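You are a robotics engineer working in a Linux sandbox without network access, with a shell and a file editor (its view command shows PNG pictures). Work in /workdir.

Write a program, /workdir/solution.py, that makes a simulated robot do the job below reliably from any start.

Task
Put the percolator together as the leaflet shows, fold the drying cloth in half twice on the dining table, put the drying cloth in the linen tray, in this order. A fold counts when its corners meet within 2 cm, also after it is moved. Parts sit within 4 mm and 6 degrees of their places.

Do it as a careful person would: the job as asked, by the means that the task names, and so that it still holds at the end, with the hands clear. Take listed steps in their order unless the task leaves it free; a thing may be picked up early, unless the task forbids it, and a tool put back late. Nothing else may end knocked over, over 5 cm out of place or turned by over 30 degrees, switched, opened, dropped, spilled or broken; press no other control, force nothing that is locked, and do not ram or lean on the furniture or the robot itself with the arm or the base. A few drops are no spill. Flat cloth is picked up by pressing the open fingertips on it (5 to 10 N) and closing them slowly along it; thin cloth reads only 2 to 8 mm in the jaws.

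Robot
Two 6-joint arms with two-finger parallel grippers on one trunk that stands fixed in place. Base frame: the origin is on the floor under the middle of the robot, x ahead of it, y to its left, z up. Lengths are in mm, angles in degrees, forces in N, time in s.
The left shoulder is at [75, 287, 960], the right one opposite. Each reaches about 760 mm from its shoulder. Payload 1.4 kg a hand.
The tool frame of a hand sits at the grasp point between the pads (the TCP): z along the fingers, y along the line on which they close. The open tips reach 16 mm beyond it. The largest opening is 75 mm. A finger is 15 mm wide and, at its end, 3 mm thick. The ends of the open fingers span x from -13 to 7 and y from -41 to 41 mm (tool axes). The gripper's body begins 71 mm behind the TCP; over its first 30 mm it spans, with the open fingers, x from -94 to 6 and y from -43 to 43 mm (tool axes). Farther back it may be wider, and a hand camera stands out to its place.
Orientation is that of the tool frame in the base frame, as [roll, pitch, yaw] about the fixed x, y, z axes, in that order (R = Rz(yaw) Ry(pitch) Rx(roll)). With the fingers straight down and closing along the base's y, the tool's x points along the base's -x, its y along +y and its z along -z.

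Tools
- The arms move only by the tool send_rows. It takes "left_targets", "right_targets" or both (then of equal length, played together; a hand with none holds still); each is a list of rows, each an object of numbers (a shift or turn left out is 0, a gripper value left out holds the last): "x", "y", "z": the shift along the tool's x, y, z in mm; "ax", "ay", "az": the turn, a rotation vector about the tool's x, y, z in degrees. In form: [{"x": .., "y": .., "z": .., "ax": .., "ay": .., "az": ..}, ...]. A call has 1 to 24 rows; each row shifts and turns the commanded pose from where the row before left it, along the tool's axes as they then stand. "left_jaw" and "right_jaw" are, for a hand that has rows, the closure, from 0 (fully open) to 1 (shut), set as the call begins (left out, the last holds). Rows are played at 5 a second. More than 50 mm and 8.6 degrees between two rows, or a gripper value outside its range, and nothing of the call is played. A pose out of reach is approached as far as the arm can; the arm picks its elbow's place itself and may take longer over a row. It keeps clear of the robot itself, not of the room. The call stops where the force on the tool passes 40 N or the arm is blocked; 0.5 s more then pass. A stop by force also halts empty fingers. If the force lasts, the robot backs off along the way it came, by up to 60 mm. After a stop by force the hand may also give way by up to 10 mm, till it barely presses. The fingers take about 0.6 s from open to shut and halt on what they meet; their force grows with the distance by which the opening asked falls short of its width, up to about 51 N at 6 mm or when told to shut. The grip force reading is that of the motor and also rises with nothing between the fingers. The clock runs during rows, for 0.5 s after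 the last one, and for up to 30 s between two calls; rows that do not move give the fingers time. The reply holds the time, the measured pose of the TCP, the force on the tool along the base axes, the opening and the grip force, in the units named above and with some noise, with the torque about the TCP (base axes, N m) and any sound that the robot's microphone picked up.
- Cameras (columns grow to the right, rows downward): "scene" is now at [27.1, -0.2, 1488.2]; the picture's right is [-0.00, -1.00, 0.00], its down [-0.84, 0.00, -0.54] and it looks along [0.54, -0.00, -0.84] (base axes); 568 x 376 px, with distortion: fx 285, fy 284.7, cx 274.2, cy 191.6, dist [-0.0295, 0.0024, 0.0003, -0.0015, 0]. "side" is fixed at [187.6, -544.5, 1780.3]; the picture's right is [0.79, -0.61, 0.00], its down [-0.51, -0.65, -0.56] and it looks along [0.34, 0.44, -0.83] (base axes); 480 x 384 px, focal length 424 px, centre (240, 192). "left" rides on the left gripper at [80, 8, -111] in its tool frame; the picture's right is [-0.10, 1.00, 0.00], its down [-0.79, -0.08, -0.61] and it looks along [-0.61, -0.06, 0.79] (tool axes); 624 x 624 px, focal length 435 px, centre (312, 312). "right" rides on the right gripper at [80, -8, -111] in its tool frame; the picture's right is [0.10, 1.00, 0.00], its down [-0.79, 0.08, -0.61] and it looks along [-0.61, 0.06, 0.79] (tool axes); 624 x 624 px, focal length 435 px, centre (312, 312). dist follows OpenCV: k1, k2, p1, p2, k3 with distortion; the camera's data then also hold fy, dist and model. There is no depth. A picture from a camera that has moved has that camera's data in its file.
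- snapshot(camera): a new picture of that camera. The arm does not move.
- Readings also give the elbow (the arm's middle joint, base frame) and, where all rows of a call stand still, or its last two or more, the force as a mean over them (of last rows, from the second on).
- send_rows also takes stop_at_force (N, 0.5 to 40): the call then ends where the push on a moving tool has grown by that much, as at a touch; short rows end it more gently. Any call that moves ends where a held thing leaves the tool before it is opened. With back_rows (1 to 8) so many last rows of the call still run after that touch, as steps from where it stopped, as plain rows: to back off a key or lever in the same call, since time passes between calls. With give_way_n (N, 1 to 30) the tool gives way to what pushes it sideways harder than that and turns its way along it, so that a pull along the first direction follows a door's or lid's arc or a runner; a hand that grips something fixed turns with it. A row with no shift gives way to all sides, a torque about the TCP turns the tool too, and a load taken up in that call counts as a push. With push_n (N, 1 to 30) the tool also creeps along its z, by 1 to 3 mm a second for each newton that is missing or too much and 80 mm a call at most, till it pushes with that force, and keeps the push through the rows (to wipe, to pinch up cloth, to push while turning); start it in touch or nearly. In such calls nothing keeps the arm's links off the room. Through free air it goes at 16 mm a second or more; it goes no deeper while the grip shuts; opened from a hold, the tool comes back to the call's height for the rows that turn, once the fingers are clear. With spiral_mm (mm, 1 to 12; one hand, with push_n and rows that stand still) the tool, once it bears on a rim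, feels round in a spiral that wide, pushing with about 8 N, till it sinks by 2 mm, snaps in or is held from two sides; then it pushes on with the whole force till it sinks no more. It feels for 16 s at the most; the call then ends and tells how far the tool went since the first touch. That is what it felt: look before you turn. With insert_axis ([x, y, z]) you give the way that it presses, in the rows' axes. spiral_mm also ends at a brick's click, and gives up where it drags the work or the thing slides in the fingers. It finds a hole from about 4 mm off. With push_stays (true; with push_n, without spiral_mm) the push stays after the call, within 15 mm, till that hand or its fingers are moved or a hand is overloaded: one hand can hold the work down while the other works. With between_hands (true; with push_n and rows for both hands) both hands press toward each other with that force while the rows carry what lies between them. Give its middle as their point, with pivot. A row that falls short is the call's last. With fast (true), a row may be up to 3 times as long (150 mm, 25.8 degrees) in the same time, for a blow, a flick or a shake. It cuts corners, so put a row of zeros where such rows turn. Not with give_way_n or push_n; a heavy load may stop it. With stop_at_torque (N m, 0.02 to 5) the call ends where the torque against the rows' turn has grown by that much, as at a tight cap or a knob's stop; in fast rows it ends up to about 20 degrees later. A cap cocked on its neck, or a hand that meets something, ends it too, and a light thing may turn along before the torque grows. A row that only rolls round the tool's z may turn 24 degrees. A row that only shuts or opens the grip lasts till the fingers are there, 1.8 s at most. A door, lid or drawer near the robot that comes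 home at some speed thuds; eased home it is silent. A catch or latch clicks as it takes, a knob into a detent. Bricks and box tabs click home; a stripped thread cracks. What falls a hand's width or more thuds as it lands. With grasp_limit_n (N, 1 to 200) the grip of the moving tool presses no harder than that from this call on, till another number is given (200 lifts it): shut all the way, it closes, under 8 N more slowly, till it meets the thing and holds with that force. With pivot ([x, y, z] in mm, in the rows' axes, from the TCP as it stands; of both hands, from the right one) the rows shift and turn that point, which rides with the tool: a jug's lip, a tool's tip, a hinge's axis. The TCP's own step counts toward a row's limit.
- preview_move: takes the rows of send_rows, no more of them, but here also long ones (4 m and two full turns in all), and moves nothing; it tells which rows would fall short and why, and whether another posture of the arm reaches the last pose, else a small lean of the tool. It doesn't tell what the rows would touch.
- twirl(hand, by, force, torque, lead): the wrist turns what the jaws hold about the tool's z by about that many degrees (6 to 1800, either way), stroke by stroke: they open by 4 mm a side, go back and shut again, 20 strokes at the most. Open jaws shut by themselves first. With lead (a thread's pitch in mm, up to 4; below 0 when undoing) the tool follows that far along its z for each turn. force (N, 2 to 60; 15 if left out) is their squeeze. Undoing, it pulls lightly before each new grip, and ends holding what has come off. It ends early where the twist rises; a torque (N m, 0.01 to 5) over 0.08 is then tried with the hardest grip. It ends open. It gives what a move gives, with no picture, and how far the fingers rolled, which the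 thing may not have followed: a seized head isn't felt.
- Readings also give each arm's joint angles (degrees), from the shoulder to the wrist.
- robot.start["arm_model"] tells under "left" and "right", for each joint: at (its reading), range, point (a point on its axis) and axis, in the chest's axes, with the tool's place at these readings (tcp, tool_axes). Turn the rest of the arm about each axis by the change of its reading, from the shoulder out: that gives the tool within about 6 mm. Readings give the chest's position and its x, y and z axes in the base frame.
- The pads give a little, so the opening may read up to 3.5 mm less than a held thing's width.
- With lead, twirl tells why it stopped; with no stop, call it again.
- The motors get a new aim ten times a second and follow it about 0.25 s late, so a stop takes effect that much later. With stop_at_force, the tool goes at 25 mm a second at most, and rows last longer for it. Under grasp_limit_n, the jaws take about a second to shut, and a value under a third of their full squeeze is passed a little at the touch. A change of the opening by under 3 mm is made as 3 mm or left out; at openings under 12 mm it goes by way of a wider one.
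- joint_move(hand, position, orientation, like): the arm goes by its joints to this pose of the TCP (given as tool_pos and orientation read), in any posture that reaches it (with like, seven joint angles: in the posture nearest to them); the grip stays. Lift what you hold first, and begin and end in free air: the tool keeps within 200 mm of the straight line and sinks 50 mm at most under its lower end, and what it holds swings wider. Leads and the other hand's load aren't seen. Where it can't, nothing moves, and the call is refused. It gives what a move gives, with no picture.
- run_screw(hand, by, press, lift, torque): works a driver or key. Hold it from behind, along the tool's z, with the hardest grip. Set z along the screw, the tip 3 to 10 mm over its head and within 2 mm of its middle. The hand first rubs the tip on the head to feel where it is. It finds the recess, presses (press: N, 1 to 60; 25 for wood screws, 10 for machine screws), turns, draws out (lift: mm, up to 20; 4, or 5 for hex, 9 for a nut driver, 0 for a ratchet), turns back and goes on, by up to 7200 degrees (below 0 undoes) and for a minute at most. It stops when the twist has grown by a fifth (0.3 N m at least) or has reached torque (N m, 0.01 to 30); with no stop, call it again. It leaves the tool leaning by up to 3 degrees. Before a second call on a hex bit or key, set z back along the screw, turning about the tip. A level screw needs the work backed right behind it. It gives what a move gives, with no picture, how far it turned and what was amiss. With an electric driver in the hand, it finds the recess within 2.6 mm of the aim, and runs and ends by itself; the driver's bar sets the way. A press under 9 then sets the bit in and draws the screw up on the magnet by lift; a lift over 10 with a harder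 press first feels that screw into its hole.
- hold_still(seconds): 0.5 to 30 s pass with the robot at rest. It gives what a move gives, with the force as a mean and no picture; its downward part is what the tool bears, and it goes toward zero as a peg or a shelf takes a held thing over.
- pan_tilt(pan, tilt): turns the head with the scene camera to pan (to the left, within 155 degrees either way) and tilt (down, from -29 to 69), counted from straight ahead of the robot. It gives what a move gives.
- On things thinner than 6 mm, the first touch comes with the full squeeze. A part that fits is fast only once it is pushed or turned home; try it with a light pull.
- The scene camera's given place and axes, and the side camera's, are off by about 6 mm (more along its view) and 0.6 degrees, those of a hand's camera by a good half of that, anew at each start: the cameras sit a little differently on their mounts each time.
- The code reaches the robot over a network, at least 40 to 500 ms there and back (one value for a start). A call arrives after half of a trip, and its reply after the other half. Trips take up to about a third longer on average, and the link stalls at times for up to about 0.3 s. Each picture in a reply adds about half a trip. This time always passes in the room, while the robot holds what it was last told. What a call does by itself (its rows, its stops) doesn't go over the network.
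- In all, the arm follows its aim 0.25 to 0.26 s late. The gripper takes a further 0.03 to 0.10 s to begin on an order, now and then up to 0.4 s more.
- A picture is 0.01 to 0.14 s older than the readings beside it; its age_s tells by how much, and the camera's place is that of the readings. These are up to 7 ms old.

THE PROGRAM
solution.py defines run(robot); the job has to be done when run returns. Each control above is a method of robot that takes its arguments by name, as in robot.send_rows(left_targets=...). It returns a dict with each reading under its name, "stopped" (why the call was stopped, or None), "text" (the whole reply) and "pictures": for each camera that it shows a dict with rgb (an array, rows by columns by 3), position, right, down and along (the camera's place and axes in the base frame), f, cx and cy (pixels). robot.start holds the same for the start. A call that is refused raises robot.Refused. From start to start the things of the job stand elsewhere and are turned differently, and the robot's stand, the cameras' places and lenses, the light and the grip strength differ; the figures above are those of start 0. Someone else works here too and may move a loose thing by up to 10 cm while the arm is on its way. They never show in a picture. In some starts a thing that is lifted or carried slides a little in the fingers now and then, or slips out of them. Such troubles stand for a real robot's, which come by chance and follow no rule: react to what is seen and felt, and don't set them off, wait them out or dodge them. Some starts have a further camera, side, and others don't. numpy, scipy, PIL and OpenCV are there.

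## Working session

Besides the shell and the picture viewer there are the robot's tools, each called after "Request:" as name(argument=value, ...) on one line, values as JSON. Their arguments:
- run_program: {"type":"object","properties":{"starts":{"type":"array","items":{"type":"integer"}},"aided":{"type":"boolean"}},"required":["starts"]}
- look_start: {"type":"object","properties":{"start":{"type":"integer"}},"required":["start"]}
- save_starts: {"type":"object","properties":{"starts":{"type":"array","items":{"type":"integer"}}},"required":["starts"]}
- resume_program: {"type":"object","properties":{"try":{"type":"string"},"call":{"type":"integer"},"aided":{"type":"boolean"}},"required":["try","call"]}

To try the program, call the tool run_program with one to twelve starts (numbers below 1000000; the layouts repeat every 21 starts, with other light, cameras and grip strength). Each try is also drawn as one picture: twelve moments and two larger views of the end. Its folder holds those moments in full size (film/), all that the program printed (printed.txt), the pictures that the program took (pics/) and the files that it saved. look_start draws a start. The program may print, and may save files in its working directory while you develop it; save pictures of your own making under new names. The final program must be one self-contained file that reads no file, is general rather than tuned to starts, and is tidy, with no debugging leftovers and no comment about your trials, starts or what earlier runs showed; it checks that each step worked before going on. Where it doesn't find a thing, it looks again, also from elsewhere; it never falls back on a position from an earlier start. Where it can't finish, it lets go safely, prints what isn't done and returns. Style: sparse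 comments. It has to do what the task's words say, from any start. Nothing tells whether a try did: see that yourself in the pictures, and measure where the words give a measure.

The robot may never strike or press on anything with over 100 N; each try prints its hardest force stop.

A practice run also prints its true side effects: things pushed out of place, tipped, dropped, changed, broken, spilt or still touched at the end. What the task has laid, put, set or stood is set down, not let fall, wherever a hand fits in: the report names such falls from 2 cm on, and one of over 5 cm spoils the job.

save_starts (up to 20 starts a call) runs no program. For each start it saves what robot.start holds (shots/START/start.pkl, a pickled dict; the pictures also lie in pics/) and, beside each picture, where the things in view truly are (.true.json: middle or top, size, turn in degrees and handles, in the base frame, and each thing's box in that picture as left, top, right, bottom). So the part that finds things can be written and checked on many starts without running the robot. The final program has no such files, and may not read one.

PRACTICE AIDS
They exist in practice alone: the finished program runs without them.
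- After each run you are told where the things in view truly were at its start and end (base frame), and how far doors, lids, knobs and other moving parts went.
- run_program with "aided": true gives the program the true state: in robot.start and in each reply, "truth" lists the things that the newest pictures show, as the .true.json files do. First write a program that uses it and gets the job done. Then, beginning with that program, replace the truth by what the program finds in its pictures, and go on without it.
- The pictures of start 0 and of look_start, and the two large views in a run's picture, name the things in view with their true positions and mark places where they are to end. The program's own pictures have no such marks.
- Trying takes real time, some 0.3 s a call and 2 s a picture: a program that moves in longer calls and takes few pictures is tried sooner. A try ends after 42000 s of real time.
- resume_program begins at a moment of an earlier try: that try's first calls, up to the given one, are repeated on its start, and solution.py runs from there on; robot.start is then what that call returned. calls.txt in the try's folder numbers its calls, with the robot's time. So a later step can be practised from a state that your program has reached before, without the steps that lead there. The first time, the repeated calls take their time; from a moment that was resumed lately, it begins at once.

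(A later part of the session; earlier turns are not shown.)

```bash
cd /workdir && cat dev/src/b_vision.py
```

```text
class Shape:
    """A body of revolution: its section (radius, height), the corners that show as rims, the sides as outlines."""

    GRAIN = 4

    def __init__(self, section, rims, sides):
        self.section, self.rims, self.sides = np.array(section, float), rims, sides
        self.radius, self.height = self.section.max(0)
        solid = np.zeros((int(self.height + 20) * self.GRAIN, int(self.radius + 10) * self.GRAIN), np.uint8)
        cv2.fillPoly(solid, [np.int32((self.section + [0, 10]) * self.GRAIN * 16)], 1, shift=4)
        self.field = np.float32(distance_transform_edt(1 - solid) - distance_transform_edt(solid)) / self.GRAIN

    def distance(self, points):
        r, z = np.hypot(points[..., 0], points[..., 1]), points[..., 2] + 10
        column = np.minimum(r * self.GRAIN + 0.5, self.field.shape[1] - 1).astype(int)
        row = np.clip(z * self.GRAIN + 0.5, 0, len(self.field) - 1).astype(int)
        return self.field[row, column] + np.maximum(np.hypot(r - column / self.GRAIN, z - row / self.GRAIN) - 0.2, 0)

    def depth(self, rise, height):
        """How far the lowest point lies under the axis at this height; rise is the axis' upward part."""
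        (r, z), rise = self.section.T, np.asarray(rise)[..., None]
        return (r * np.sqrt(np.maximum(1 - rise ** 2, 0)) - (z - height) * rise).max(-1)

    def marks(self, tilt=0.0, turn=0.0):
        """Points on the body, with sign 1, and on the table before and beside it, with sign -1."""
        outline, middle, R = polyline(self.section, 0.5), self.height / 2, facing(turn, 180 - tilt)
        weights, turns = np.cumsum(outline[:, 0]), level(np.arange(48) * 137.5)
        r, z = outline[np.searchsorted(weights, (np.arange(48) + 0.5) / 48 * weights[-1])].T
        body = (0.85 * r[:, None] * turns + (z[:, None] - middle) * UP) @ R.T + self.depth(R[2, 2], middle) * UP
        ring = (1.15 * max(self.radius, middle * bool(tilt)) + 6) * level(np.linspace(65, 295, 16))
        return np.vstack([body, ring]), np.r_[np.ones(48), -np.ones(16)]

    def edges(self, eye, step):
        """Points and tangents of the edges for a camera at eye."""
        reach, toward = np.hypot(eye[0], eye[1]) + 1e-6, np.arctan2(eye[1], eye[0])
        slopes, found = np.diff(self.section, axis=0), []
        for k in self.rims:
            r, z = self.section[abs(k)]
            angles = np.linspace(0, 2 * np.pi, max(12, int(2 * np.pi * r / step)), endpoint=False)
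            if k < 0:
                lit = [dz * (reach * np.cos(angles - toward) - r) - dr * (eye[2] - z) for dr, dz in slopes[-k - 1:-k + 1]]
                angles = angles[lit[0] * lit[1] < 0]
            found += [(r, z, a, 0, 0, 1) for a in angles]
        for k in self.sides:
            (r, z), (dr, dz) = self.section[k], slopes[k]
            graze, count = (r + dr / dz * (eye[2] - z)) / reach, max(1, int(np.hypot(dr, dz) / step))
            if abs(graze) < 1:
                found += [(r + t * dr, z + t * dz, toward + side * np.arccos(graze), dr, dz, 0)
                          for t in (np.arange(count) + 0.5) / count for side in (-1, 1)]
        r, z, a, dr, dz, da = np.array(found).T
        c, s = np.cos(a), np.sin(a)
        return np.c_[r * c, r * s, z], unit(np.c_[dr * c - da * s, dr * s + da * c, dz])

    def hides(self, points, eye):
        rays, middle, size = unit(eye - points), UP * self.height / 2, np.hypot(self.radius, self.height / 2)
        along = ((middle - points) * rays).sum(1)
        near = (norm(points + along[:, None] * rays - middle) < size) & (along > -size) & (along < norm(eye - points))
        steps = np.maximum(along[near, None] + np.arange(-size, size, 1.2), 0.9)
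        near[near] = (self.distance(points[near, None] + steps[..., None] * rays[near, None]) < -0.3).any(1)
        return near


SHAPES = {
    "pot": Shape([(0, 0), (47.1, 0), (47.1, 114.8), (44, 114.8), (44, 4), (0, 4)], [1, 2, 3], [1]),
    "stem": Shape([(0, 0), (41.3, 0), (41.6, 2.8), (4.9, 11.5), (4.9, 46), (10.8, 46), (11, 50.3), (4.95, 50.4), (5.05, 127.3),
                   (3.55, 130.7), (0, 130.7)], [1, 2, 5, 6, 9], [2, 3, 5, 7, 8]),
    "spring": Shape([(7, 0), (8.3, 0.4), (8.45, 1), (8.45, 17.4), (7.9, 18.4), (6.9, 19.1), (6.35, 18.6), (6, 17.6), (5.7, 1.3),
                     (7, 0)], [-1, -2, -3, -4, -5, -6, -7], [2]),
    "cup": Shape([(5.4, 0), (29.1, 0), (29.1, 40), (26, 40), (26, 3), (8.7, 3), (8.7, 38), (5.4, 38), (5.4, 0)], [1, 2, 3, 6, 7], [1]),
    "plate": Shape([(5.35, 0), (29.4, 0), (29.5, 3.15), (11, 3.1), (11, 14.05), (5.35, 14.05), (5.35, 0)], [1, 2, 3, 4, 5], [3]),
    "lid": Shape([(39, 0), (42.2, 0), (42.2, 6.5), (47.2, 6.1), (48, 9.85), (14.37, 32.55), (14.55, 45.95), (10.1, 45.95),
                  (10, 33), (0, 33), (0, 30), (12, 30), (39, 11)], [1, -3, 4, 5, 6, 7], [1, 4, 5]),
    "knob": Shape([(0, 0), (9, 0), (9.85, 1.1), (9.85, 8.3), (14.2, 8.5), (14.8, 11.5), (13.97, 21.8), (9.75, 28.3), (0, 29.5)],
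                  [-1, -2, -4, -5, -6, -7], [1, 2, 4, 5, 6]),
}


# Mean and spread of each thing's colour, as View.tints counts it.
TINTS = {
    "table": [(0, 0, -0.1), (0.1, 0.13, 0.45)],
    "pot": [(0.27, 0.32, -0.9), (0.16, 0.13, 0.6)],
    "stem": [(0.13, 0.15, -0.3), (0.08, 0.08, 0.6)],
    "spring": [(-0.36, -0.36, -0.85), (0.16, 0.2, 0.45)],
    "cup": [(0.11, 0.12, -1.2), (0.12, 0.12, 0.5)],
    "plate": [(-0.15, -0.62, -0.4), (0.13, 0.25, 0.6)],
    "lid": [(0.36, 0.4, -0.7), (0.18, 0.15, 0.5)],
    "knob": [(-0.37, -0.54, -0.35), (0.13, 0.22, 0.4)],
}


# Per part that can topple: the tilts at which it comes to rest, the likeliest first; the height and the width at
# which it is then taken; and the tilt from which it stands up by itself.
Fall = namedtuple("Fall", "rests grip width safe")
FALLS = {
    "stem": Fall((106, 38, 18), 75.0, 9.8, 30.0),
    "spring": Fall((90,), 9.5, 17.2, 18.0),
    "cup": Fall((90, 180), 20.0, 58.0, 25.0),
    "knob": Fall((93, 60, 175), 15.0, 29.3, 14.0),
}


class Part:
    """One part of the percolator: on the table, riding in a hand or seated on another part."""

    def __init__(self, name, belief):
        self.name, self.belief, self.shape = name, belief, SHAPES[name]
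        self.carrier, self.hold, self.frame, self.pivot = None, None, EYE, 0.0
        self.known = self.sure = self.upset = self.toppled = False
        belief.reset(name, 0, np.ones(5))

    @property
    def seated(self):
        return isinstance(self.carrier, Part)

    def put(self, place, spread, carrier=None):
        """Its place counts in the room, or from the foot of the part that carries it."""
        self.carrier, self.frame, self.pivot, self.known, self.toppled = carrier, EYE, 0.0, True, False
        self.belief.reset(self.name, np.r_[place, 0, 0], [spread, spread, 0.1] + [(0.25 if carrier else 0.03) * DEG] * 2)

    def lay(self, place, yaw, tilt, spread):
        """Toppled, with its middle over a place and its top toward yaw. It then counts down, aside and along."""
        self.carrier, self.frame, self.pivot, self.known, self.toppled = None, facing(yaw, 90), self.shape.height / 2, True, True
        middle = place + self.shape.depth(np.cos(tilt * DEG), self.pivot) * UP
        self.belief.reset(self.name, np.r_[middle @ self.frame, 0, (tilt - 90) * DEG], [0.7, spread, spread, 10 * DEG * (tilt < 180), 3 * DEG])

    def loosen(self, spread):
        self.belief.loosen([self.name], spread * np.array([0, 1, 1, DEG, 0] if self.toppled else [1, 1, 0, 0, 0]))

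    def rests(self):
        """The tilts and turns in which it may be resting, each with its rank."""
        tilts = [0, *(FALLS[self.name].rests if self.upset and self.name in FALLS else ())]
        return {(tilt, turn): rank for rank, tilt in enumerate(tilts) for turn in range(0, 360 if 0 < tilt < 170 else 1, 24)}

    def attach(self, arm):
        """From here on its place counts from the TCP, in upright axes with y along the jaws' travel."""
        (p, R), (tool_p, tool_R) = self.pose(), arm.pose()
        ahead = unit(np.cross(tool_R[:, 1], R[:, 2]))
        axis = R[:, 2] if self.name == "knob" else np.cross(ahead, tool_R[:, 1])
        self.carrier, self.frame = arm, tool_R.T @ np.c_[ahead, np.cross(axis, ahead), axis]
        self.pivot, self.hold = (tool_p - p) @ axis, np.r_[(p - tool_p) @ ahead, 0, 0, 0, 0]
        self.belief.reset(self.name, self.hold, np.zeros(5))

    def anchor(self):
        p, R = self.carrier.pose() if self.carrier else (np.zeros(3), EYE)
        return p + R @ self.frame @ self.belief[self.name][:3], R @ self.frame

    def pose(self):
        p, R = self.anchor()
        R = R @ rot(np.r_[self.belief[self.name][3:], 0])
        return p - self.pivot * R[:, 2], R

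    def at(self, height=0.0):
        p, R = self.pose()
        return p + height * R[:, 2]

    def spot(self):
        """The point of the table under its middle."""
        return self.at(self.shape.height / 2) * [1, 1, 0] + TABLE * UP

    def twist(self):
        own = self.belief.place(self.name, twists(*self.anchor())[:, :5])
        return own + self.carrier.twist() if self.carrier else own

    def edges(self, eye, step):
        return self.shape.edges(eye, step)

    def hides(self, points, eye):
        p, R = self.pose()
        return self.shape.hides((points - p) @ R, (eye - p) @ R)


class Flat:
    """A thing that lies flat on the table."""

    def __init__(self, name, belief):
        self.name, self.belief, self.known = name, belief, False
        belief.reset(name, 0, np.ones(3))

    def put(self, place, yaw, spread):
        self.known = True
        self.belief.reset(self.name, [*place[:2], yaw * DEG], [spread, spread, spread / 250])

    def pose(self):
        x, y, yaw = self.belief[self.name]
        return np.array([x, y, TABLE]), rot(UP * yaw)

    def at(self, *offset):
        p, R = self.pose()
        return p + R @ offset

    def twist(self):
        return self.belief.place(self.name, twists(self.pose()[0], EYE)[:, [0, 1, 5]])


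class Cloth(Flat):
    """The drying cloth, or the part of it that lies on top. Its stripes run along its y; they and its ends are wavy."""

    HALF = np.array([140.5, 201.5])
    STRIPES = np.clip(38.5 * np.arange(8)[:, None] - [152.1, 130.6], -138.7, None)
    WAVE = np.arange(-200, 201, 40), [-2.5, 0, 2.6, 2.4, 2.2, 5.6, 9.1, 7.3, 2.5, 0.6, 3.2]
    BOW = STRIPES.mean(1), [-0.5, 2.3, 7.3, 10.3, 8.6, 6.5, 6, 4.5]
    CORNER = np.array([140.7, -199.3, 0])

    def unwaved(self, x, y):
        return x - np.interp(y + 0.156 * x, *self.WAVE), y - np.interp(x, *self.BOW)

    def dark(self, x, y):
        x, y = self.unwaved(x, y)
        return ((self.STRIPES[:, 0] < x[..., None]) & (x[..., None] < self.STRIPES[:, 1])).any(-1) & (np.abs(y) < self.HALF[1])

    def edges(self, eye, step):
        """Points and tangents round the bands that are being fitted, clockwise."""
        points = []
        for (near, far), ends in itertools.product(self.bands, (-1, 1)):
            side, end = far if ends > 0 else near, ends * self.HALF[1]
            points += [(side, y, 0, -ends, 0) for y in np.arange(-180, 191, 10)]
            points += [(x, end + np.interp(x, *self.BOW), ends, 0, 0) for x in np.arange(near + 5, far - 4, 3)]
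        x, y, *tangents = np.array([point for point in points if self.span[0] < point[1] < self.span[1]]).T
        return np.c_[x + np.interp(y + 0.156 * x, *self.WAVE), y, self.height + 0 * x], np.array(tangents).T

    def align(self, view, covers, prior, mask, errors, bands, span=(-250, 250), height=1.0):
        """Fit these bands to a mask. Gives the share of their edges that are in place."""
        self.bands, self.span, self.height = bands, span, height
        field = np.float32(distance_transform_edt(1 - mask) - distance_transform_edt(mask))
        field -= 0.5 * np.sign(field) + 1.0
        for error in errors:
            outline = Outline(view, self, covers)
            if len(outline.points) < 16:
                return 0.0
            pixels, normals, motion, twist = outline.projected()
            moves = np.einsum("nk,nkt->nt", normals, motion)
            scale = norm(moves[:, :3])
            offsets = sample(field, pixels[None])[0] / scale
            weights = np.sqrt(min(1, 30 / len(pixels)) / (error ** 2 + offsets ** 2))
            self.belief.update(prior, moves * (weights / scale)[:, None] @ twist, offsets * weights)
        return np.mean(np.abs(offsets) < 2.5)

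    def fit(self, view, covers):
        """Fit the open cloth to a picture, by its outline and then by its stripes."""
        teal, hull, prior = view.teal(), np.zeros(view.size[::-1], np.uint8), self.belief.save()
        pixels = np.argwhere(teal)[:, ::-1]
        pixels = pixels[(np.abs((view.cast(pixels) - self.pose()[0]) @ self.pose()[1])[:, :2] < self.HALF + 60).all(1)]
        if len(pixels) < 500:
            return 0.0
        cv2.fillPoly(hull, [cv2.convexHull(np.int32(pixels))], 1)
        self.align(view, covers, prior, hull, (12, 8, 5, 4), [self.STRIPES.ravel()[[0, -1]]])
        match = self.align(view, covers, prior, teal, (3, 2, 1.2, 1.2), self.STRIPES)
        if match < MATCH:
            self.belief.restore(prior)
        return match

    def strays(self, view, covers):
        """The share of the dark stripes in a picture that lies beside the open cloth's place."""
        p, R = self.pose()
        beyond = (np.abs((view.cloth(covers=covers) - p) @ R)[:, :2] - self.HALF).max(1)
        return np.sum((beyond > 18) & (beyond < 110)) / (np.sum(beyond < 110) + 500)

    def flanks(self, view, tip, shifts):
        """How much cloth lies flat on either side of a ridge, by how far the stripes have been drawn in."""
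        p, R = self.pose()
        middle = (tip - p) @ R * [1, 1, 0]
        for side in (-1, 1):
            points = middle + grid(side * np.arange(22, 140, 2), np.arange(-30, 41, 5), [2]).reshape(1, -1, 3)
            pixels = view.project(p + points @ R.T)
            seen = view.shows(pixels, 2) & (sample(view.free(), pixels) > 0.9)
            x, y = np.broadcast_arrays(points[seen, 0] + side * shifts[:, None], points[seen, 1])
            agreement = (self.dark(x, y) == (sample(np.float32(view.teal()), pixels)[seen] > 0.5)).mean(1)
            yield self.HALF[0] - side * middle[0] - shifts[(agreement - 0.0008 * np.abs(shifts - shifts[16])).argmax()]

    def flap_marks(self, half, height):
        """Points round the free corner that lies on top: of the far half (1) after one fold, of the near (-1) after two."""
        points = grid(np.arange(-115, 30, 4), np.arange(-30, 100, 6), [height]).reshape(-1, 3)
        return points, np.where(self.dark(*(half * (points + self.CORNER)).T[:2]), 1.0, -1.0)

    def fit_flap(self, view, covers, half, corner, yaw, height):
        """Fit the layer on top, from a guess at its free corner. Gives that corner, the layer's axes and the match."""
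        self.put(corner - rot(UP * yaw * DEG) @ self.CORNER, yaw + 90 * (1 - half), 6)
        bands = self.STRIPES[4:] if half > 0 else self.STRIPES[:3]
< truncated lines 281-329 >
... share = eye[2] / np.minimum(eye[2] - points[:, 2:], -1e-3)
        hit = eye + share * (points - eye)
        return (share[:, 0] < 1) & (np.abs(hit[:, 1]) < self.HALF + 5) & (hit[:, 0] < self.LENGTH + 10)

    def distance(self, points):
        x, y, z = np.moveaxis((points - self.foot) @ self.R, -1, 0)
        board = np.max([self.SLOPE[0] * z - self.SLOPE[2] * x, -x, z - self.LENGTH * self.SLOPE[2], 0 * x], 0)
        return np.minimum(np.hypot(board, np.maximum(np.abs(y) - self.HALF, 0)) - 5, 200 - x)


class Fingers:
    """The fingers as a camera sees them; y counts outward from a finger's inner face."""

    LINES = [
        (1, [(5.37, 2.32, 16), (5.2, 5.01, 1.75), (5.49, 7.26, -12.1), (5.59, 15.14, -31.31), (5.63, 24.36, -53.47)]),
        (1, [(4.52, -0.07, 15.33), (-4.97, -0.1, 15.29)]),
        (1, [(-6.53, -0.09, 14.44), (-13.73, -0.08, 6.82), (-19.43, -0.02, 0.46), (-28.02, 0.44, -9.86),
             (-39.26, 1.16, -22.54), (-49.12, 0.83, -39.35)]),
        (-1, [(5.45, 2.66, 16), (5.35, 5.24, 2.3), (5.51, 7.76, -12.33), (5.57, 14.37, -28.24), (5.57, 22.08, -46.59)]),
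        (-1, [(4.47, 0.28, 15.17), (-5.03, 0.26, 15.15)]),
        (-1, [(-6.02, 0.2, 14.03), (-13.03, 0.23, 6.59), (-18.71, 0.31, 0.54), (-26.8, 0.77, -9.66)]),
    ]
    DEPTHS = [-70, -57, -45, -31, -22, -12, 0, 14, 16]
    THICKNESS = [26, 26, 21, 15, 11.5, 7.5, 5.3, 2.9, 2.6]
    FAR_SIDE = [-94, -94, -62, -45, -39, -30, -19.5, -6.5, -5]

    def __init__(self, arm):
        self.arm, self.name = arm, "fingers"
        self.pose, self.twist = arm.pose, arm.twist

    def edges(self, eye, step):
        points, tangents = [], []
        for side, line in self.LINES:
            line = (np.array(line) + [0, self.arm.width / 2, 0]) * [1, side * self.arm.mirror, 1]
            for a, b in zip(line, line[1:]):
                count = int(norm(b - a) / 1.5)
                points += [a + (b - a) * (k + 0.5) / count for k in range(count)]
                tangents += [b - a] * count
        return np.array(points), unit(np.array(tangents))

    def hides(self, points, eye):
        p, R = self.pose()
        points, eye = (points - p) @ R, (eye - p) @ R
        z = np.arange(17.0, -63, -1.5)
        share = (z - eye[2]) / np.maximum(points[:, 2:] - eye[2], 1e-3)
        x, y = (eye[k] + share * (points[:, k:k + 1] - eye[k]) for k in (0, 1))
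        y = np.abs(y) - self.arm.width / 2
        inside = ((y > -0.4) & (y < np.interp(z, self.DEPTHS, self.THICKNESS) + 1.5) & (x < 6.5)
                  & (x > np.interp(z, self.DEPTHS, self.FAR_SIDE) - 1.5) & (share < 1))
        return inside.any(1) | (x[:, -1] < 9)


class View:
    """One picture, with its camera's pose as it is believed to be."""

    def __init__(self, picture, name, belief, arm=None):
        self.name, self.belief, self.arm = name, belief, arm
        self.f, self.centre = picture["f"], np.array([picture["cx"], picture["cy"]]) - 0.5
        self.given, self.rgb = picture_pose(picture), np.asarray(picture["rgb"], np.uint8)
        if "dist" in picture:
            lens = np.array([[self.f, 0, self.centre[0]], [0, picture.get("fy", self.f), self.centre[1]], [0, 0, 1]])
            ideal = np.array([[self.f, 0, self.centre[0]], [0, self.f, self.centre[1]], [0, 0, 1]])
            maps = cv2.initUndistortRectifyMap(lens, np.array(picture["dist"], float), EYE, ideal,
                                               self.rgb.shape[1::-1], cv2.CV_32FC1)
            self.rgb = cv2.remap(self.rgb, *maps, cv2.INTER_CUBIC, borderMode=cv2.BORDER_REPLICATE)
        self.size = np.array(self.rgb.shape[1::-1])
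        self.image = cv2.GaussianBlur(np.sqrt(self.rgb.astype(np.float32) + 8) * 16, (0, 0), 0.7)
        self.maps = {}
        if arm:
            arm.R = self.given[1] @ arm.mount[1].T
            arm.p = self.given[0] - arm.R @ arm.mount[0]
            belief.reset(arm.side + " play", 0, arm.PLAY)
        elif name not in belief.index:
            belief.reset(name, 0, [5, 5, 8] + [0.6 * DEG] * 3)

    def pose(self):
        if self.arm:
            (p, R), error = self.arm.pose(), self.belief[self.name + " mount"]
            return p + R @ (self.arm.mount[0] + error[:3]), R @ rot(error[3:]) @ self.arm.mount[1]
        (p, R), error = self.given, self.belief[self.name]
        return p + R @ error[:3], R @ rot(error[3:])

    def twist(self):
        if self.arm:
            own = twists(self.pose()[0], self.arm.pose()[1])
            return self.arm.twist() + self.belief.place(self.name + " mount", own)
        return self.belief.place(self.name, twists(*self.pose()))

    def project(self, points):
        p, R = self.pose()
        seen = (points - p) @ R
        return seen[..., :2] / np.maximum(seen[..., 2:], 1) * self.f + self.centre

    def cast(self, pixels, height=TABLE):
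        """Where the rays through these pixels meet a level plane."""
        p, R = self.pose()
        rays = (np.asarray(pixels) - self.centre) / self.f @ R[:, :2].T + R[:, 2]
        return p + rays * (height - p[2]) / np.minimum(rays[..., 2:], -1e-3)

    def shows(self, pixels, margin=5):
        return ((pixels > margin) & (pixels < self.size - 1 - margin)).all(-1)

    def motion(self, points):
        """How the pixels of these points move per unit of twist: n x 2 x 6."""
        p, R = self.pose()
        seen = (points - p) @ R
        depth = np.maximum(seen[:, 2], 1)[:, None, None]
        shift = (R.T[:2] - seen[:, :2, None] / depth * R[:, 2]) * self.f / depth
        return np.concatenate([shift, np.cross(points[:, None], shift)], -1)

    def free(self):
        """1 for the pixels that the camera's own hand leaves free."""
        if "free" not in self.maps:
            pixels = grid(*(np.arange(4.0, size, 8) for size in self.size))
            hidden = np.zeros(pixels.shape[:2], bool)
            if self.arm:
                hidden = Fingers(self.arm).hides(self.cast(pixels.reshape(-1, 2)), self.pose()[0]).reshape(hidden.shape)
            self.maps["free"] = cv2.resize(cv2.erode(np.float32(~hidden.T), None), tuple(map(int, self.size)))
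        return self.maps["free"]

    def tints(self):
        """Logs of green to red, of blue to green and of the brightness, less those of the table top."""
        if "tints" not in self.maps:
            r, g, b = np.log(cv2.GaussianBlur(self.rgb.astype(np.float32) + 8, (0, 0), 0.7)).transpose(2, 0, 1)
            tints, wood = np.dstack([g - r, b - g, (r + g + b) / 3]), np.array([-0.04, -0.08, 5.1])
            pixels = self.project(grid(np.arange(290, 660, 8), np.arange(-380, 560, 8), [TABLE]).reshape(1, -1, 3))
            seen = sample(tints, pixels)[self.shows(pixels) & (sample(self.free(), pixels) > 0.9)]
            seen = seen[(np.abs(seen - wood) < [0.2, 0.25, 0.8]).all(1)]
            self.maps["tints"] = tints - np.float32(np.median(np.vstack([seen, [wood] * 20]), 0))
        return self.maps["tints"]

    def likeness(self, name):
        """How much each pixel has this thing's colour, from 0 to 1."""
        tint, spread = np.float32(TINTS[name])
        return np.exp(-0.5 * np.square((self.tints() - tint) / spread).sum(2))

    def teal(self):
        tints = self.tints()
        return cv2.morphologyEx(np.uint8((tints[..., 0] > 0.42) & (tints[..., 1] < 0.5 * tints[..., 0] + 0.05)), cv2.MORPH_OPEN, np.ones((2, 2)))

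    def cloth(self, height=TABLE + 2, covers=()):
        """The points of the cloth's dark stripes, taken to lie at this height, less those that things mirror."""
        points = self.cast(np.argwhere(self.teal())[:, ::-1], height)
        for cover in covers:
            points = points[~cover.hides(points, self.pose()[0])]
        return points

    def match(self, tone, marks, places, yaws, floor):
        """For each place and yaw: how well a tone picture follows the signs of the marks, from -1 to 1."""
        points, signs = marks
        pixels = self.project(places[:, None] + points @ rot(np.multiply.outer(yaws * DEG, UP)).swapaxes(-1, -2))
        values, weights = sample(np.dstack([tone, self.free()]), pixels).transpose(2, 0, 1)
        weights = weights * self.shows(pixels, 1)
        shares = [weights[:, signs == sign].mean(1) + 1e-6 for sign in (1, -1)]
        high, low = ((values * weights)[:, signs == sign].mean(1) / share for sign, share in zip((1, -1), shares))
        scatter = (np.square(values - np.where(signs > 0, high[:, None], low[:, None])) * weights).mean(1)
        contrast = (high - low) / np.sqrt((high - low) ** 2 + 4 * scatter + floor ** 2)
        return contrast * np.clip(2 * np.minimum(*shares) - 0.4, 0, 1)

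    def directions(self, blur):
        """Edge strength by doubled angle, as two channels."""
        if blur not in self.maps:
            smooth = cv2.GaussianBlur(self.image, (0, 0), min(0.6 * blur, 1.3))
            gx, gy = cv2.Sobel(smooth, -1, 1, 0) / 8, cv2.Sobel(smooth, -1, 0, 1) / 8
            xx, xy, yy = (gx * gx).mean(2), (gx * gy).mean(2), (gy * gy).mean(2)
            field = np.dstack([xx - yy, 2 * xy]) / (xx + yy + 9)[..., None]
            self.maps[blur] = cv2.GaussianBlur(field, (0, 0), 0.6 * blur) if blur > 1.5 else field
        return self.maps[blur]

    def nearest_edges(self, pixels, normals, reach):
        """Offsets along the normals to the best edge within reach, and the edges' strength from 0 to 1."""
        steps = np.arange(-reach - 1.5, reach + 1.6, 0.5)
        line = pixels[:, None] + steps[:, None] * normals[:, None]
        sideways = normals[:, None, ::-1] * [-1.2, 1.2]
        profile = sum(sample(self.image, line + k * sideways, cv2.INTER_CUBIC) for k in (-1, 0, 1)) / 3
        slope = np.sqrt(np.square(profile[:, 2:] - profile[:, :-2]).mean(2))
        middle = slope[:, 1:-1]
        merit = ((middle > slope[:, :-2]) & (middle >= slope[:, 2:])) * middle / (middle + 8)
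        best, rows = (merit * np.exp(-0.5 * (steps[2:-2] / (0.6 * reach)) ** 2)).argmax(1), np.arange(len(pixels))
        a, b, c = (slope[rows, best + k] for k in range(3))
        offsets = steps[best + 2] + np.clip(0.25 * (a - c) / np.minimum(a - 2 * b + c, -1e-6), -0.5, 0.5)
        return offsets, (merit[rows, best] > 0) * np.clip((b - 2) / 8, 0, 1)


def sample(image, pixels, how=cv2.INTER_LINEAR):
    return cv2.remap(image, pixels.astype(np.float32), None, how, borderMode=cv2.BORDER_REPLICATE)


class Outline:
    """The edges of one body that a view should show."""

    def __init__(self, view, body, covers):
        self.view, self.body = view, body
        (p, R), eye = body.pose(), view.pose()[0]
        points, tangents = body.edges((eye - p) @ R, max(norm(eye - p) - 40, 60) * 3.2 / view.f)
        world = points @ R.T + p
        seen = view.shows(view.project(world)) & ((world - eye) @ view.pose()[1][:, 2] > 25)
        for cover in covers:
            seen[seen] = ~cover.hides(world[seen], eye)
        self.points, self.tangents = points[seen], tangents[seen]

    def projected(self):
        p, R = self.body.pose()
        world = self.points @ R.T + p
        pixels = self.view.project(world)
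        along = unit(self.view.project(world + 0.1 * self.tangents @ R.T) - pixels)
        return pixels, along[:, ::-1] * [-1, 1], self.view.motion(world), self.body.twist() - self.view.twist()

    def lock(self, belief):
        """Search all poses that the belief allows, from coarse to fine, and move its mean to the best."""
        pixels, normals, motion, twist = self.projected()
        pick = slice(None, None, 1 + len(pixels) // 130)
        pixels, normals, motion = pixels[pick], normals[pick], motion[pick].reshape(-1, 6)
        values, vectors = np.linalg.eigh(belief.cov)
        root = vectors * np.sqrt(np.maximum(values, 0))
        u, s, vt = np.linalg.svd(motion @ twist @ root, full_matrices=False)
        modes, spread = (u * s)[:, :6].T.reshape(6, -1, 2), s[:6] / np.sqrt(len(pixels))
        doubled = np.c_[normals[:, 0] ** 2 - normals[:, 1] ** 2, 2 * normals.prod(1)]
        blurs = [b for b in (24, 12, 6, 3, 1.5) if np.prod(1 + 2 * np.floor(3.5 * spread / b + 0.3)) < 15000] or [24]
        best, spans = np.zeros((1, 6)), np.floor(3.5 * spread / blurs[-1] + 0.3)
        for blur in [b for b in (24, 12, 6, 3, 1.5) if b <= blurs[-1]]:
            grid = itertools.product(*(np.arange(-n, n + 1) * blur / (s + 1e-9) for n, s in zip(spans, spread)))
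            tries = (best[:, None] + np.array(list(grid))).reshape(-1, 6)[:32000]
            field = sample(self.view.directions(blur), pixels + np.tensordot(tries, modes, 1))
            merit = np.einsum("tnk,nk->t", field, doubled) / len(pixels) * np.exp(-0.015 * np.square(tries).sum(1))
            best, spans = tries[np.argsort(-merit)[:20]], 1.0 * (spread > blur / 6)
        belief.mean = belief.mean + root @ vt[:6].T @ best[0]

    def measure(self, reach):
        """Rows and misses for the filter, and the share of the edges that lie where they should."""
        pixels, normals, motion, twist = self.projected()
        offsets, strength = self.view.nearest_edges(pixels, normals, reach)
        weights = strength / np.sqrt(1 + (offsets / (0.25 * reach)) ** 2)
        weights *= np.sqrt(min(1, 30 / (np.square(weights).sum() + 1e-9))) / 0.35
        moves = np.einsum("nk,nkt->nt", normals, motion) * weights[:, None]
        table = np.c_[moves @ twist, offsets * weights]
        # A body may look a little thicker or thinner than it is, which must not be taken for depth.
        swell = 0.2 * (moves[:, :3] * (unit(self.points * [1, 1, 0]) @ self.body.pose()[1].T)).sum(1)
        table -= (1 - 1 / np.sqrt(1 + swell @ swell)) * np.outer(unit(swell), unit(swell) @ table)
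        allowed = np.clip(0.012 * np.ptp(pixels, axis=0).max() / 2, 0.9, 1.6) if isinstance(self.body, Part) else 0.9
        return table[:, :-1], table[:, -1], np.mean(np.minimum(1, 3 * strength) * (np.abs(offsets) < allowed))


def refine(belief, prior, outlines, reaches):
    for reach in reaches:
        rows, misses, shares = zip(*(outline.measure(reach) for outline in outlines))
        belief.update(prior, np.vstack(rows), np.hstack(misses))
    return shares


def track(view, bodies, covers, lock=True):
    """Fit these bodies to the picture and learn from it. Gives each body's match: None where it is out of sight."""
    belief, matches, found = view.belief, {}, []
    first = belief.save()
    for body in bodies:
        prior, outline = belief.save(), Outline(view, body, covers)
        matches[body.name] = None
        if len(outline.points) >= 16 and lock:
            outline.lock(belief)
            outline = Outline(view, body, covers)
        if len(outline.points) >= 16:
            matches[body.name] = refine(belief, prior, [outline], (4, 3, 2, 2))[0]
        if (matches[body.name] or 0) > MATCH:
            found.append(outline)
        else:
            belief.restore(prior)
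    if len(found) > 1:
        refine(belief, first, found, (2, 2))
    return matches
```

```bash
cd /workdir && cat dev/src/c_room.py dev/src/d_drive.py dev/src/e_find.py
```

```text
def box_distance(points, middle, half, yaw=0.0):
    beyond = np.abs((points - middle) @ rot(UP * yaw * DEG)) - half
    return norm(np.maximum(beyond, 0)) + np.minimum(beyond.max(-1), 0)


def hand_balls(arm, width):
    """Balls (x, y, z, radius) that outline a hand in its tool frame."""
    balls = []
    for z, side in itertools.product(np.r_[16:-50:-4, -57, -63, -69], (-1, 1)):
        thick, far = (np.interp(z, Fingers.DEPTHS, v) for v in (Fingers.THICKNESS, Fingers.FAR_SIDE))
        corners = [(5.4, thick), (far, 0), (far, thick)] + [(5.4, 0), (far / 3, thick), (far / 1.5, thick)] * int(z % 12 == 4 or z < -50)
        balls += [(x, side * (width / 2 + y), z, 0) for x, y in corners]
    balls += [(x, y, -76, 10) for x in (-86, -65, -44, -23, -2) for y in (-36, -12, 12, 36)]
    balls += [(x, y, -102, 16) for x in (-80, -44, -8) for y in (-30, 30)]
    balls += [(-44, 0, -125, 36), (-44, 0, -165, 36), (5, 0, -130, 13), (30, 0, -130, 13), (55, 0, -130, 13)]
    return np.array(balls + [(87, -9 * arm.mirror, -123, 20)])


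class Room:
    """What stands about, for keeping the arms clear of it."""

    def __init__(self, belief):
        self.parts = {name: Part(name, belief) for name in SHAPES}
        self.arms = {}
        self.pot_yaw, self.leaflet, self.tray = 0.0, None, Tray("tray", belief)

    def standing(self):
        return [part for part in self.parts.values() if part.known and not isinstance(part.carrier, Arm)]

    def distance(self, points, skip=()):
        """From these points to the nearest thing other than the table."""
        gaps = [box_distance(points, [0, 0, 600], [162, 470, 268])]
        for part in self.standing():
            if part not in skip:
                p, R = part.pose()
                gaps.append(part.shape.distance((points - p) @ R))
        if self.parts["pot"].known:
            x, y, z = np.moveaxis((points - self.parts["pot"].at()) @ rot(UP * self.pot_yaw * DEG), -1, 0)
            wings = np.hypot(np.maximum(np.abs(x) - 85, 0), np.maximum(np.abs(z - 68) - 39, 0))
            gaps.append(np.hypot(np.hypot(wings, np.maximum(52 - np.abs(x), 0)), y) - 8)
        if self.leaflet:
            gaps.append(self.leaflet.distance(points))
        if self.tray.known and self.tray not in skip:
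            p, R = self.tray.pose()
            gaps.append(box_distance(points, p, np.r_[Tray.HALF, Tray.HEIGHT], heading(R[:, 0])))
        return np.min(gaps, 0)

    def balls(self, arm, q, width=None, load=True):
        """Centres and radii of the balls that outline an arm and its load, for a batch of joint angles."""
        p, R, axes, joints = arm.true_chain(q)
        balls = hand_balls(arm, arm.width if width is None else width)
        if load and arm.load:
            (tool_p, tool_R), (load_p, load_R) = arm.pose(), arm.load.pose()
            skin = np.array([r * level(yaw) + z * UP for r, z in arm.load.shape.section if z == 0 or r > 20
                             for yaw in range(0, 360, 45)])
            balls = np.vstack([balls, np.c_[(skin @ load_R.T + load_p - tool_p) @ tool_R, np.zeros(len(skin))]])
        links = np.concatenate([joints[..., 3:5, :], joints[..., 4:5, :] - 25 * axes[..., 4:5, :] * arm.mirror,
                                (joints[..., 2:3, :] + 2 * joints[..., 3:4, :]) / 3], -2)
        centres = np.concatenate([balls[:, :3] @ R.swapaxes(-1, -2) + p[..., None, :], links], -2)
        return centres, np.r_[balls[:, 3], 45, 38, 38, 42]

    def clearance(self, arm, q, width=None, skip=(), load=True, table=0.0):
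        """Least gap between an arm and all else; the fingers' gap to the table counts as greater by `table`."""
        centres, radii = self.balls(arm, q, width, load)
        gaps = np.minimum(self.distance(centres, skip), centres[..., 2] - TABLE + table * (radii == 0)) - radii
        gaps = np.minimum(gaps, norm((centres - arm.base)[..., :2]) - radii - 32 + np.maximum(centres[..., 2] - 1050, 0))
        other = self.arms["left" if arm.side == "right" else "right"]
        theirs, their_radii = self.balls(other, other.q)
        big, their_big = radii > 15, their_radii > 15
        apart = norm(centres[..., big, None, :] - theirs[their_big]) - radii[big, None] - their_radii[their_big]
        return np.minimum(gaps.min(-1), apart.min((-1, -2)) - 25)

    def route(self, arm, goal, margin=20.0):
        """Joint angles from here to the goal, by way of raised poses where the direct way is not clear."""
        ends, stops = np.array([arm.q, goal]), []
        for q in ends:
            p, R = arm.true_chain(q)[:2]
            inward = unit((arm.base - p) * [1, 1, 0])
            shifts = [up * UP + back * inward for up in (30, 70, 120, 180, 250) for back in (0, 50, 120)]
            stops.append([q] + list(arm.solve(p + np.array(shifts), R, lever=25)[0]))
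        allowed = np.minimum(self.clearance(arm, ends) - 0.5, margin)
        tips, known = arm.true_chain(ends)[0], {}

        def leg(a, b):
            if (a, b) not in known:
                first, last = stops[a[0]][a[1]], stops[b[0]][b[1]]
                qs = np.linspace(first, last, int(np.abs(last - first).max() / 0.03) + 2)
                away = norm(arm.true_chain(qs)[0][:, None] - tips)
                wanted = np.minimum((allowed + 0.25 * np.maximum(away - 25, 0)).min(1), margin)
                known[a, b] = (self.clearance(arm, qs) - wanted).min(), qs
            return known[a, b]

        places = [arm.true_chain(np.array(qs))[0] for qs in stops]
        # A load goes straight up to its height before it goes sideways.
        slant = bool(arm.load) * 3 * (norm((places[0] - tips[0])[:, :2]) + np.maximum(tips[1, 2] - places[0][:, 2], 0))
        ways = sorted(itertools.product(range(len(stops[0])), repeat=2), key=lambda w: slant[w[0]] + norm(
            np.diff([tips[0], places[0][w[0]], places[1][w[1]], tips[1]], axis=0)).sum())
        best = -np.inf, None
        for i, j in ways:
            legs, worst = [((0, 0), (0, i)), ((1, j), (1, 0)), ((0, i), (1, j))], np.inf
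            for a, b in legs:
                worst = min(worst, leg(a, b)[0]) if worst > best[0] else worst
            if worst > best[0]:
                best = worst, np.vstack([leg(*legs[k])[1] for k in (0, 2, 1)])
            if worst >= 0:
                break
        LOG("route", i, j, round(best[0], 1), allowed)  #D
        if best[0] < -0.8 * margin:
            raise Trouble(f"no clear way for the {arm.side} arm")
        return best[1]


def between(start, goal, step, turn=7.5, count=1):
    """Poses along the straight way to the goal, at most a step and a turn apart."""
    swing = rotvec(goal[1] @ start[1].T)
    count = max(count, int(max(norm(goal[0] - start[0]) / step, norm(swing) / DEG / turn)) + 1)
    return [(start[0] + (goal[0] - start[0]) * k / count, rot(swing * k / count) @ start[1]) for k in range(1, count + 1)]


class Driver:
    """Moves the arms in true coordinates and takes the pictures."""

    def __init__(self, robot):
        self.robot, self.belief = robot, Belief()
        self.room = Room(self.belief)
        self.room.arms = self.arms = {side: Arm(side, robot.start, self.belief) for side in ("left", "right")}
        self.left, self.right, self.parts = self.arms["left"], self.arms["right"], self.room.parts
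        self.cloth = Cloth("cloth", self.belief)
        self.fingers = {side: Fingers(arm) for side, arm in self.arms.items()}

    def take(self, reply, moved=()):
        cut_short = reply["stopped"] or "short" in reply["text"]
        for arm in self.arms.values():
            arm.read(reply)
            if cut_short and arm in moved:
                arm.aim = arm.p, arm.R
        self.reply = reply; _LOG[2] += 1  #D
        if "short" in reply["text"]: LOG("SHORT", " | ".join(l for l in reply["text"].splitlines() if "short" in l)[:600])  #D
        if reply["stopped"]: LOG("STOP", reply["stopped"])  #D
        LOG("   t", reply["time"], *[(a.side[0], a.pose()[0].round(1), (a.p - a.aim[0]).round(1), a.force, a.width) for a in moved], level=2)  #D
        return reply["stopped"]

    def play(self, paths, rest=1, **options):
        """Send the arms through these poses, given as the readings count; says why they stopped, if they did."""
        count, rows = max(map(len, paths.values())) + rest, {}
        for arm, path in paths.items():
            path = [arm.aim] + list(path)
            path += path[-1:] * (count + 1 - len(path))
            rows[arm] = [(dict(zip(("x", "y", "z", "ax", "ay", "az"),
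                                   map(float, np.r_[(b[0] - a[0]) @ a[1], rotvec(a[1].T @ b[1]) / DEG]))), b)
                         for a, b in zip(path, path[1:])]
        for k in range(0, count, 24):
            for arm in rows:
                arm.aim = rows[arm][k:k + 24][-1][1]
            targets = {arm.side + "_targets": [row for row, _ in rows[arm][k:k + 24]] for arm in rows}
            stopped = self.take(self.robot.send_rows(**targets, **options), rows)
            if stopped:
                return stopped
        return None

    def glide(self, arm, p, R, step=30.0, **options):
        """Straight to a true pose."""
        return self.play({arm: between(arm.aim, arm.reading_for(p, R), step)}, **options)

    def nudge(self, arm, shift, turn=np.zeros(3), step=20.0, via=(), **options):
        """Shift the commanded pose, by way of points given from the end."""
        end, R, path = arm.aim[0] + shift, rot(turn) @ arm.aim[1], [arm.aim]
        for offset in [*via, 0]:
            path += between(path[-1], (end + offset, R), step)
        return self.play({arm: path[1:]}, **options)

    def settle(self, arm, p, R, within=1.0, tries=4, **options):
        for _ in range(tries):
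            now_p, now_R = arm.pose()
            turn = rotvec(R @ now_R.T)
            if norm(p - now_p) < within and norm(turn) < within * DEG or self.nudge(arm, p - now_p, turn, **options):
                return

    def travel(self, arm, p, R, lever=200.0):
        """To a true pose by a clear way."""
        qs = self.room.route(arm, arm.solve(p, R, lever)[0])
        poses, path, step = list(zip(*arm.chain(qs)[:2])), [arm.aim], 32 if arm.load else 45
        for pose, after in zip(poses, poses[1:] + [None]):
            if after is None or len(between(path[-1], after, step)) > 1:
                path += between(path[-1], pose, step + 3, 8.3)
        stopped = self.play({arm: path[1:]}, rest=2)
        if stopped:
            raise Trouble(f"the {arm.side} arm was stopped on its way: {stopped}")
        if norm(arm.aim[0] - arm.p) > 7 or norm(rotvec(arm.aim[1] @ arm.R.T)) > 2.5 * DEG:
            LOG("RESYNC", arm.aim[0] - arm.p, rotvec(arm.aim[1] @ arm.R.T) / DEG)  #D
            arm.aim = arm.p, arm.R

    def park(self, arm):
        p = np.array([190, -520 * arm.mirror, 1020.0])
        if norm(arm.pose()[0] - p) > 30:
            self.travel(arm, p, facing(-55 * arm.mirror, 5))

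    def jaws(self, arm, width, rest=3, **options):
        return self.play({arm: []}, rest, **{arm.side + "_jaw": float(np.clip(1 - width / 75, 0, 1))}, **options)

    def view(self, camera):
        reply = self.robot.snapshot(camera=camera)
        NOTE(reply); STATE(self, camera, reply["pictures"][camera])  #D
        return View(reply["pictures"][camera], camera, self.belief, self.arms.get(camera))

    def covers(self, view):
        things = [part for part in self.parts.values() if part.known] + [self.room.leaflet, self.fingers.get(view.name)]
        return [thing for thing in things if thing]

    def calibrate(self, arm):
        """Find how the hand's camera sits, from its own fingers."""
        for width in (75, 24, 48):
            self.jaws(arm, width, rest=5)
            view = self.view(arm.side)
            match = track(view, [self.fingers[arm.side]], [])
            LOG("calibrate", arm.side, match, self.belief[arm.side + " mount"])  #D


BY_SIZE = ("pot", "lid", "cup", "plate", "stem", "knob", "spring")
SPOTS = grid(np.arange(190, 860, 4), np.arange(-660, 240, 4), [TABLE]).reshape(-1, 3)


class Finder(Driver):
    """Finds the things on the table, and finds them again when they have been moved."""

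    def __init__(self, robot):
        super().__init__(robot)
        self.scene, self.pot_votes, self.first_places = None, np.zeros(36), []

    def survey(self):
        for arm in self.arms.values():
            self.park(arm)
            self.calibrate(arm)
        self.overview()
        for name in BY_SIZE:
            if not self.parts[name].sure:
                self.locate(self.parts[name])
        self.first_places = [part.at() for part in self.parts.values()]
        track(self.scene, self.loose(), self.covers(self.scene))
        self.find_furniture(self.scene)

    def overview(self):
        self.park(self.right)
        self.scene = self.view("scene")
        self.find_furniture(self.scene)
        for part in self.loose():
            if not part.sure:
                self.search(self.scene, part)
        self.vote_on_pot(self.scene)
        SHOW(self, self.scene, self.loose(), {})  #D

    def loose(self):
        return [self.parts[name] for name in BY_SIZE if not self.parts[name].carrier]

    def stack(self):
        return [self.parts[name] for name in BY_SIZE if self.parts[name].seated or name == "pot"]

    def find_furniture(self, view):
        """Find the leaflet and the tray; tells whether the tray was seen."""
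        darkness = -np.clip(view.tints()[..., 2], -1.2, 0.3)
        foot, yaw, score = self.sweep(view, darkness, Leaflet.marks(), (480, 820), (-300, 400), range(-20, 21, 10), 0.1)
        LOG("leaflet", foot, yaw, score)  #D
        if score > 0.7:
            self.room.leaflet = Leaflet(foot, yaw)
        return self.find_tray(view)

    def find_tray(self, view):
        tints, tray = view.tints(), self.room.tray
        warmth = np.clip(-tints[..., 0] - tints[..., 1], -0.05, 0.5)
        place, yaw, score = self.sweep(view, warmth, tray.marks(), (280, 740), (100, 760), range(-90, 90, 10), 0.05)
        LOG("tray", place, yaw, score, place - tray.pose()[0])  #D
        if score > 0.45:
            tray.put(place, yaw, 8)
            match = track(view, [tray], [])
            LOG("tray fit", match, self.belief["tray"], TRUE("tray"))  #D
        return score > 0.45

    def tray_has_moved(self):
        """Follow the tray if its edges are gone from their place and clearly show nearby."""
        view, tray, before = self.view("scene"), self.room.tray, self.belief.save()
        place, old = tray.at(0, 0, 0), track(view, [tray], [], lock=False)["tray"] or 0
        LOG("tray stays", old)  #D
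        if old < 0.3 and self.find_tray(view) and 20 < norm(tray.at(0, 0, 0) - place) < 120:
            if (track(view, [tray], [])["tray"] or 0) > 0.55:
                return True
        self.belief.restore(before)
        return False

    @staticmethod
    def sweep(view, tone, marks, xs, ys, yaws, floor):
        """The place and yaw at which the marks fit best, coarsely and then finely."""
        xs, ys = np.arange(*xs, 12), np.arange(*ys, 12)
        for blur in (2.0, 1.5):
            tries, smooth = grid(xs, ys, [TABLE]).reshape(-1, 3), cv2.GaussianBlur(tone, (0, 0), blur)
            scores = np.array([view.match(smooth, marks, tries, yaw, floor) for yaw in yaws])
            k, i = np.unravel_index(scores.argmax(), scores.shape)
            place, yaw = tries[i], yaws[k]
            xs, ys, yaws = place[0] + np.arange(-15, 16, 3), place[1] + np.arange(-15, 16, 3), yaw + np.arange(-8, 9, 2)
        return place, yaw, scores.max()

    @staticmethod
    def colour_fits(view, part, places, rests=((0, 0),)):
        tone = view.likeness(part.name) - view.likeness("table")
        return [view.match(tone, part.shape.marks(*rest), places, heading(places - view.pose()[0]), 0.8) for rest in rests]

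    def follow(self, view, parts):
        """Fit these parts to a picture. Once the lid hides the pot, it speaks for it."""
        lid = self.parts["lid"]
        covered = lid.seated and lid.carrier in parts
        matches = track(view, [lid] * covered + [part for part in parts if not (covered and part is lid)], self.covers(view))
        if covered and (matches["lid"] or 0) > (matches["pot"] or 0):
            matches["pot"] = matches["lid"]
        return matches

    def search(self, view, part):
        """Look for a part anywhere in a picture: its colour proposes places, its edges decide."""
        eye, pixels = view.pose()[0], view.project(SPOTS + part.shape.height / 4 * UP)
        glow = cv2.dilate(view.likeness(part.name) * view.free(), None, iterations=4)
        coloured = view.shows(pixels) & (sample(glow, pixels.reshape(2, -1, 2)).ravel() > 0.4)
        places, behind = SPOTS[coloured], view.cast(pixels[coloured])
        others = [cover for cover in self.covers(view) if cover not in (self.stack() if part.name == "pot" else [part])]
        for other in others:
            free = ~other.hides(behind, eye)
            if other in self.room.standing():
                free &= norm((places - other.at())[:, :2]) > other.shape.radius + part.shape.radius * (not part.upset) - 8
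            places, behind = places[free], behind[free]
        if not len(places):
            return False
        before, best = (self.belief.save(), dict(vars(part))), (0, None)
        rests = part.rests()
        for (tilt, turn), scores in zip(rests, self.colour_fits(view, part, places, rests)):
            for _ in range(2 if tilt else 4):
                place, score = places[scores.argmax()], scores.max()
                if score < (0.5 - 0.1 * bool(tilt) if view.arm else 0.3):
                    break
                scores[norm(places - place) < part.shape.radius + 12] = 0
                if tilt:
                    part.lay(place, heading(place - eye) + turn, tilt, 40)
                else:
                    part.put(place, 40)
                middle = part.at(part.shape.height / 2)
                sight = view.motion(middle[None])[0] @ (part.twist() - view.twist()) / (2 + part.shape.height / (8 if tilt else 40))
                self.belief.update(self.belief.save(), sight * norm(middle - eye) / view.f, np.zeros(2))
                match = self.follow(view, [part])[part.name] or 0
                if tilt and match > MATCH:
                    part.loosen(3)
                    match = self.follow(view, [part])[part.name] or 0
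                merit = match + score
                if part.upset:
                    edges = len(Outline(view, part, self.covers(view)).points)
                    merit += (match - 0.4) * (2 + edges / 20) - 0.4 * rests[tilt, turn]
                if match > PAR("show", 0.55) or not tilt: LOG("    candidate", part.name, place[:2], score, match, *([tilt, turn, merit, part.pose()[1][:, 2]] if part.upset else []))  #D
                if match > 0.62 and merit > best[0] and (not tilt or self.in_plain_sight(view, part)):
                    best = merit, (self.belief.save(), dict(vars(part)))
                self.belief.restore(before[0])
        belief, state = best[1] or before
        self.belief.restore(belief)
        vars(part).update(state)
        if best[0]:
            part.loosen(1)
            part.sure = bool(view.arm)
            LOG("found", part.name, view.name, part.at(), *(["AXIS", part.pose()[1][:, 2], TRUE(part.name)] if part.upset else []))  #D
            if part.name == "pot":
                self.pot_votes *= 0
        return bool(best[0])

    def vote_on_pot(self, view):
        """Which way spout and handle stand out, from all pictures so far."""
        pot, eye = self.parts["pot"], view.pose()[0]
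        if pot.known:
            wings = polyline([(66, 0, 45), (76, 0, 62), (76, 0, 92)], 6)
            points = np.vstack([wings, wings * [-1, 1, 1]]) @ rot(np.outer(np.arange(36) * 5 * DEG, UP)).swapaxes(-1, -2) + pot.at()
            pixels = view.project(points)
            counted = view.shows(pixels) & (sample(view.free(), pixels) > 0.9)
            for part in self.room.standing():
                counted[counted] = ~part.hides(view.cast(pixels[counted]), eye)
            tone = cv2.dilate(np.maximum(view.likeness("pot"), view.tints()[..., 2] < -1.2), None)
            self.pot_votes += ((sample(tone, pixels) - 0.4) * counted).sum(1)
            self.room.pot_yaw = 5.0 * self.pot_votes.argmax()

    def scan(self, view, wanted=None):
        """Fit all loose parts to a hand's picture, and search it for those that are not where they were."""
        parts = [part for part in self.loose() if part.sure]
        for part in parts:
            part.loosen(0.4)
        matches = self.follow(view, parts)
        for part in self.loose():
            match = matches.get(part.name)
            if match is not None and match < MATCH and self.in_plain_sight(view, part):
                LOG("DOUBT", part.name, match)  #D
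                part.sure = False
            if (not part.sure or part is wanted and (match or 0) < MATCH) and self.search(view, part):
                matches[part.name] = 1.0
        for part in self.loose():
            if part.known and not part.sure and part.name not in matches:
                before, match = self.belief.save(), self.follow(view, [part])[part.name] or 0
                part.sure = match > 0.75 and self.colour_fits(view, part, part.at()[None])[0][0] > 0.2
                if part.sure:
                    matches[part.name] = match
                else:
                    self.belief.restore(before)
        SHOW(self, view, self.loose(), matches)  #D
        if (matches.get("pot") or 0) > MATCH:
            self.vote_on_pot(view)
        return matches

    def in_plain_sight(self, view, part):
        points = part.shape.marks()[0][:48] @ part.pose()[1].T + part.at()
        seen = view.shows(view.project(points))
        for cover in self.covers(view):
            if cover is not part:
                seen[seen] = ~cover.hides(points[seen], view.pose()[0])
        return seen.mean() > 0.7

    def lookout(self, arm, target, swing=0.0, height=185.0):
        """A picture from where this hand's camera has a clear view of the target."""
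        swings, pitches = grid(np.arange(-60, 61, 15), np.arange(-14, 56, 8)).reshape(-1, 2).T
        R = facing(heading(target - arm.base) + swings, pitches)
        p = target + height * R[..., 2] / R[:, 2:, 2]
        q, miss = arm.solve(p, R)
        cost = (np.abs(swings - swing) + np.abs(pitches - 10) + 1000 * (miss > 1)
                + 10 * np.maximum(35 - self.room.clearance(arm, q), 0))
        rim = target + 12 * level(np.arange(0, 360, 90)) + 4 * UP
        for part in self.room.standing():
            if norm((part.at() - target)[:2]) > 25:
                cost += [150 * part.hides(rim, eye).mean() for eye in p + R @ arm.mount[0]]
        self.travel(arm, p[cost.argmin()], R[cost.argmin()])
        return self.view(arm.side)

    def locate(self, part):
        """Make sure of where a part stands, looking from more and more places."""
        part.sure = False
        for attempt in range(3):
            for swing in (0, 45, -45):
                if part.known and not part.sure:
                    self.scan(self.lookout(self.right, part.spot(), swing), part)
            if part.sure:
                return
            part.known, pot = part.name == "pot" and part.known, self.parts["pot"]
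            if attempt == 1:
                part.upset = True
                middle = pot.at() if pot.known else self.right.base * [0, 1, 0] + [450, 0, TABLE]
                for yaw, swing in ((0, 45), (-40, -45), (40, 45), (-100, 0), (180, 0), (110, 0)):
                    self.scan(self.lookout(self.right, middle + 150 * level(yaw), swing), part)
                    if part.sure:
                        return
            elif attempt == 0:
                self.overview()
        raise Trouble(f"the {part.name} was not found")
```

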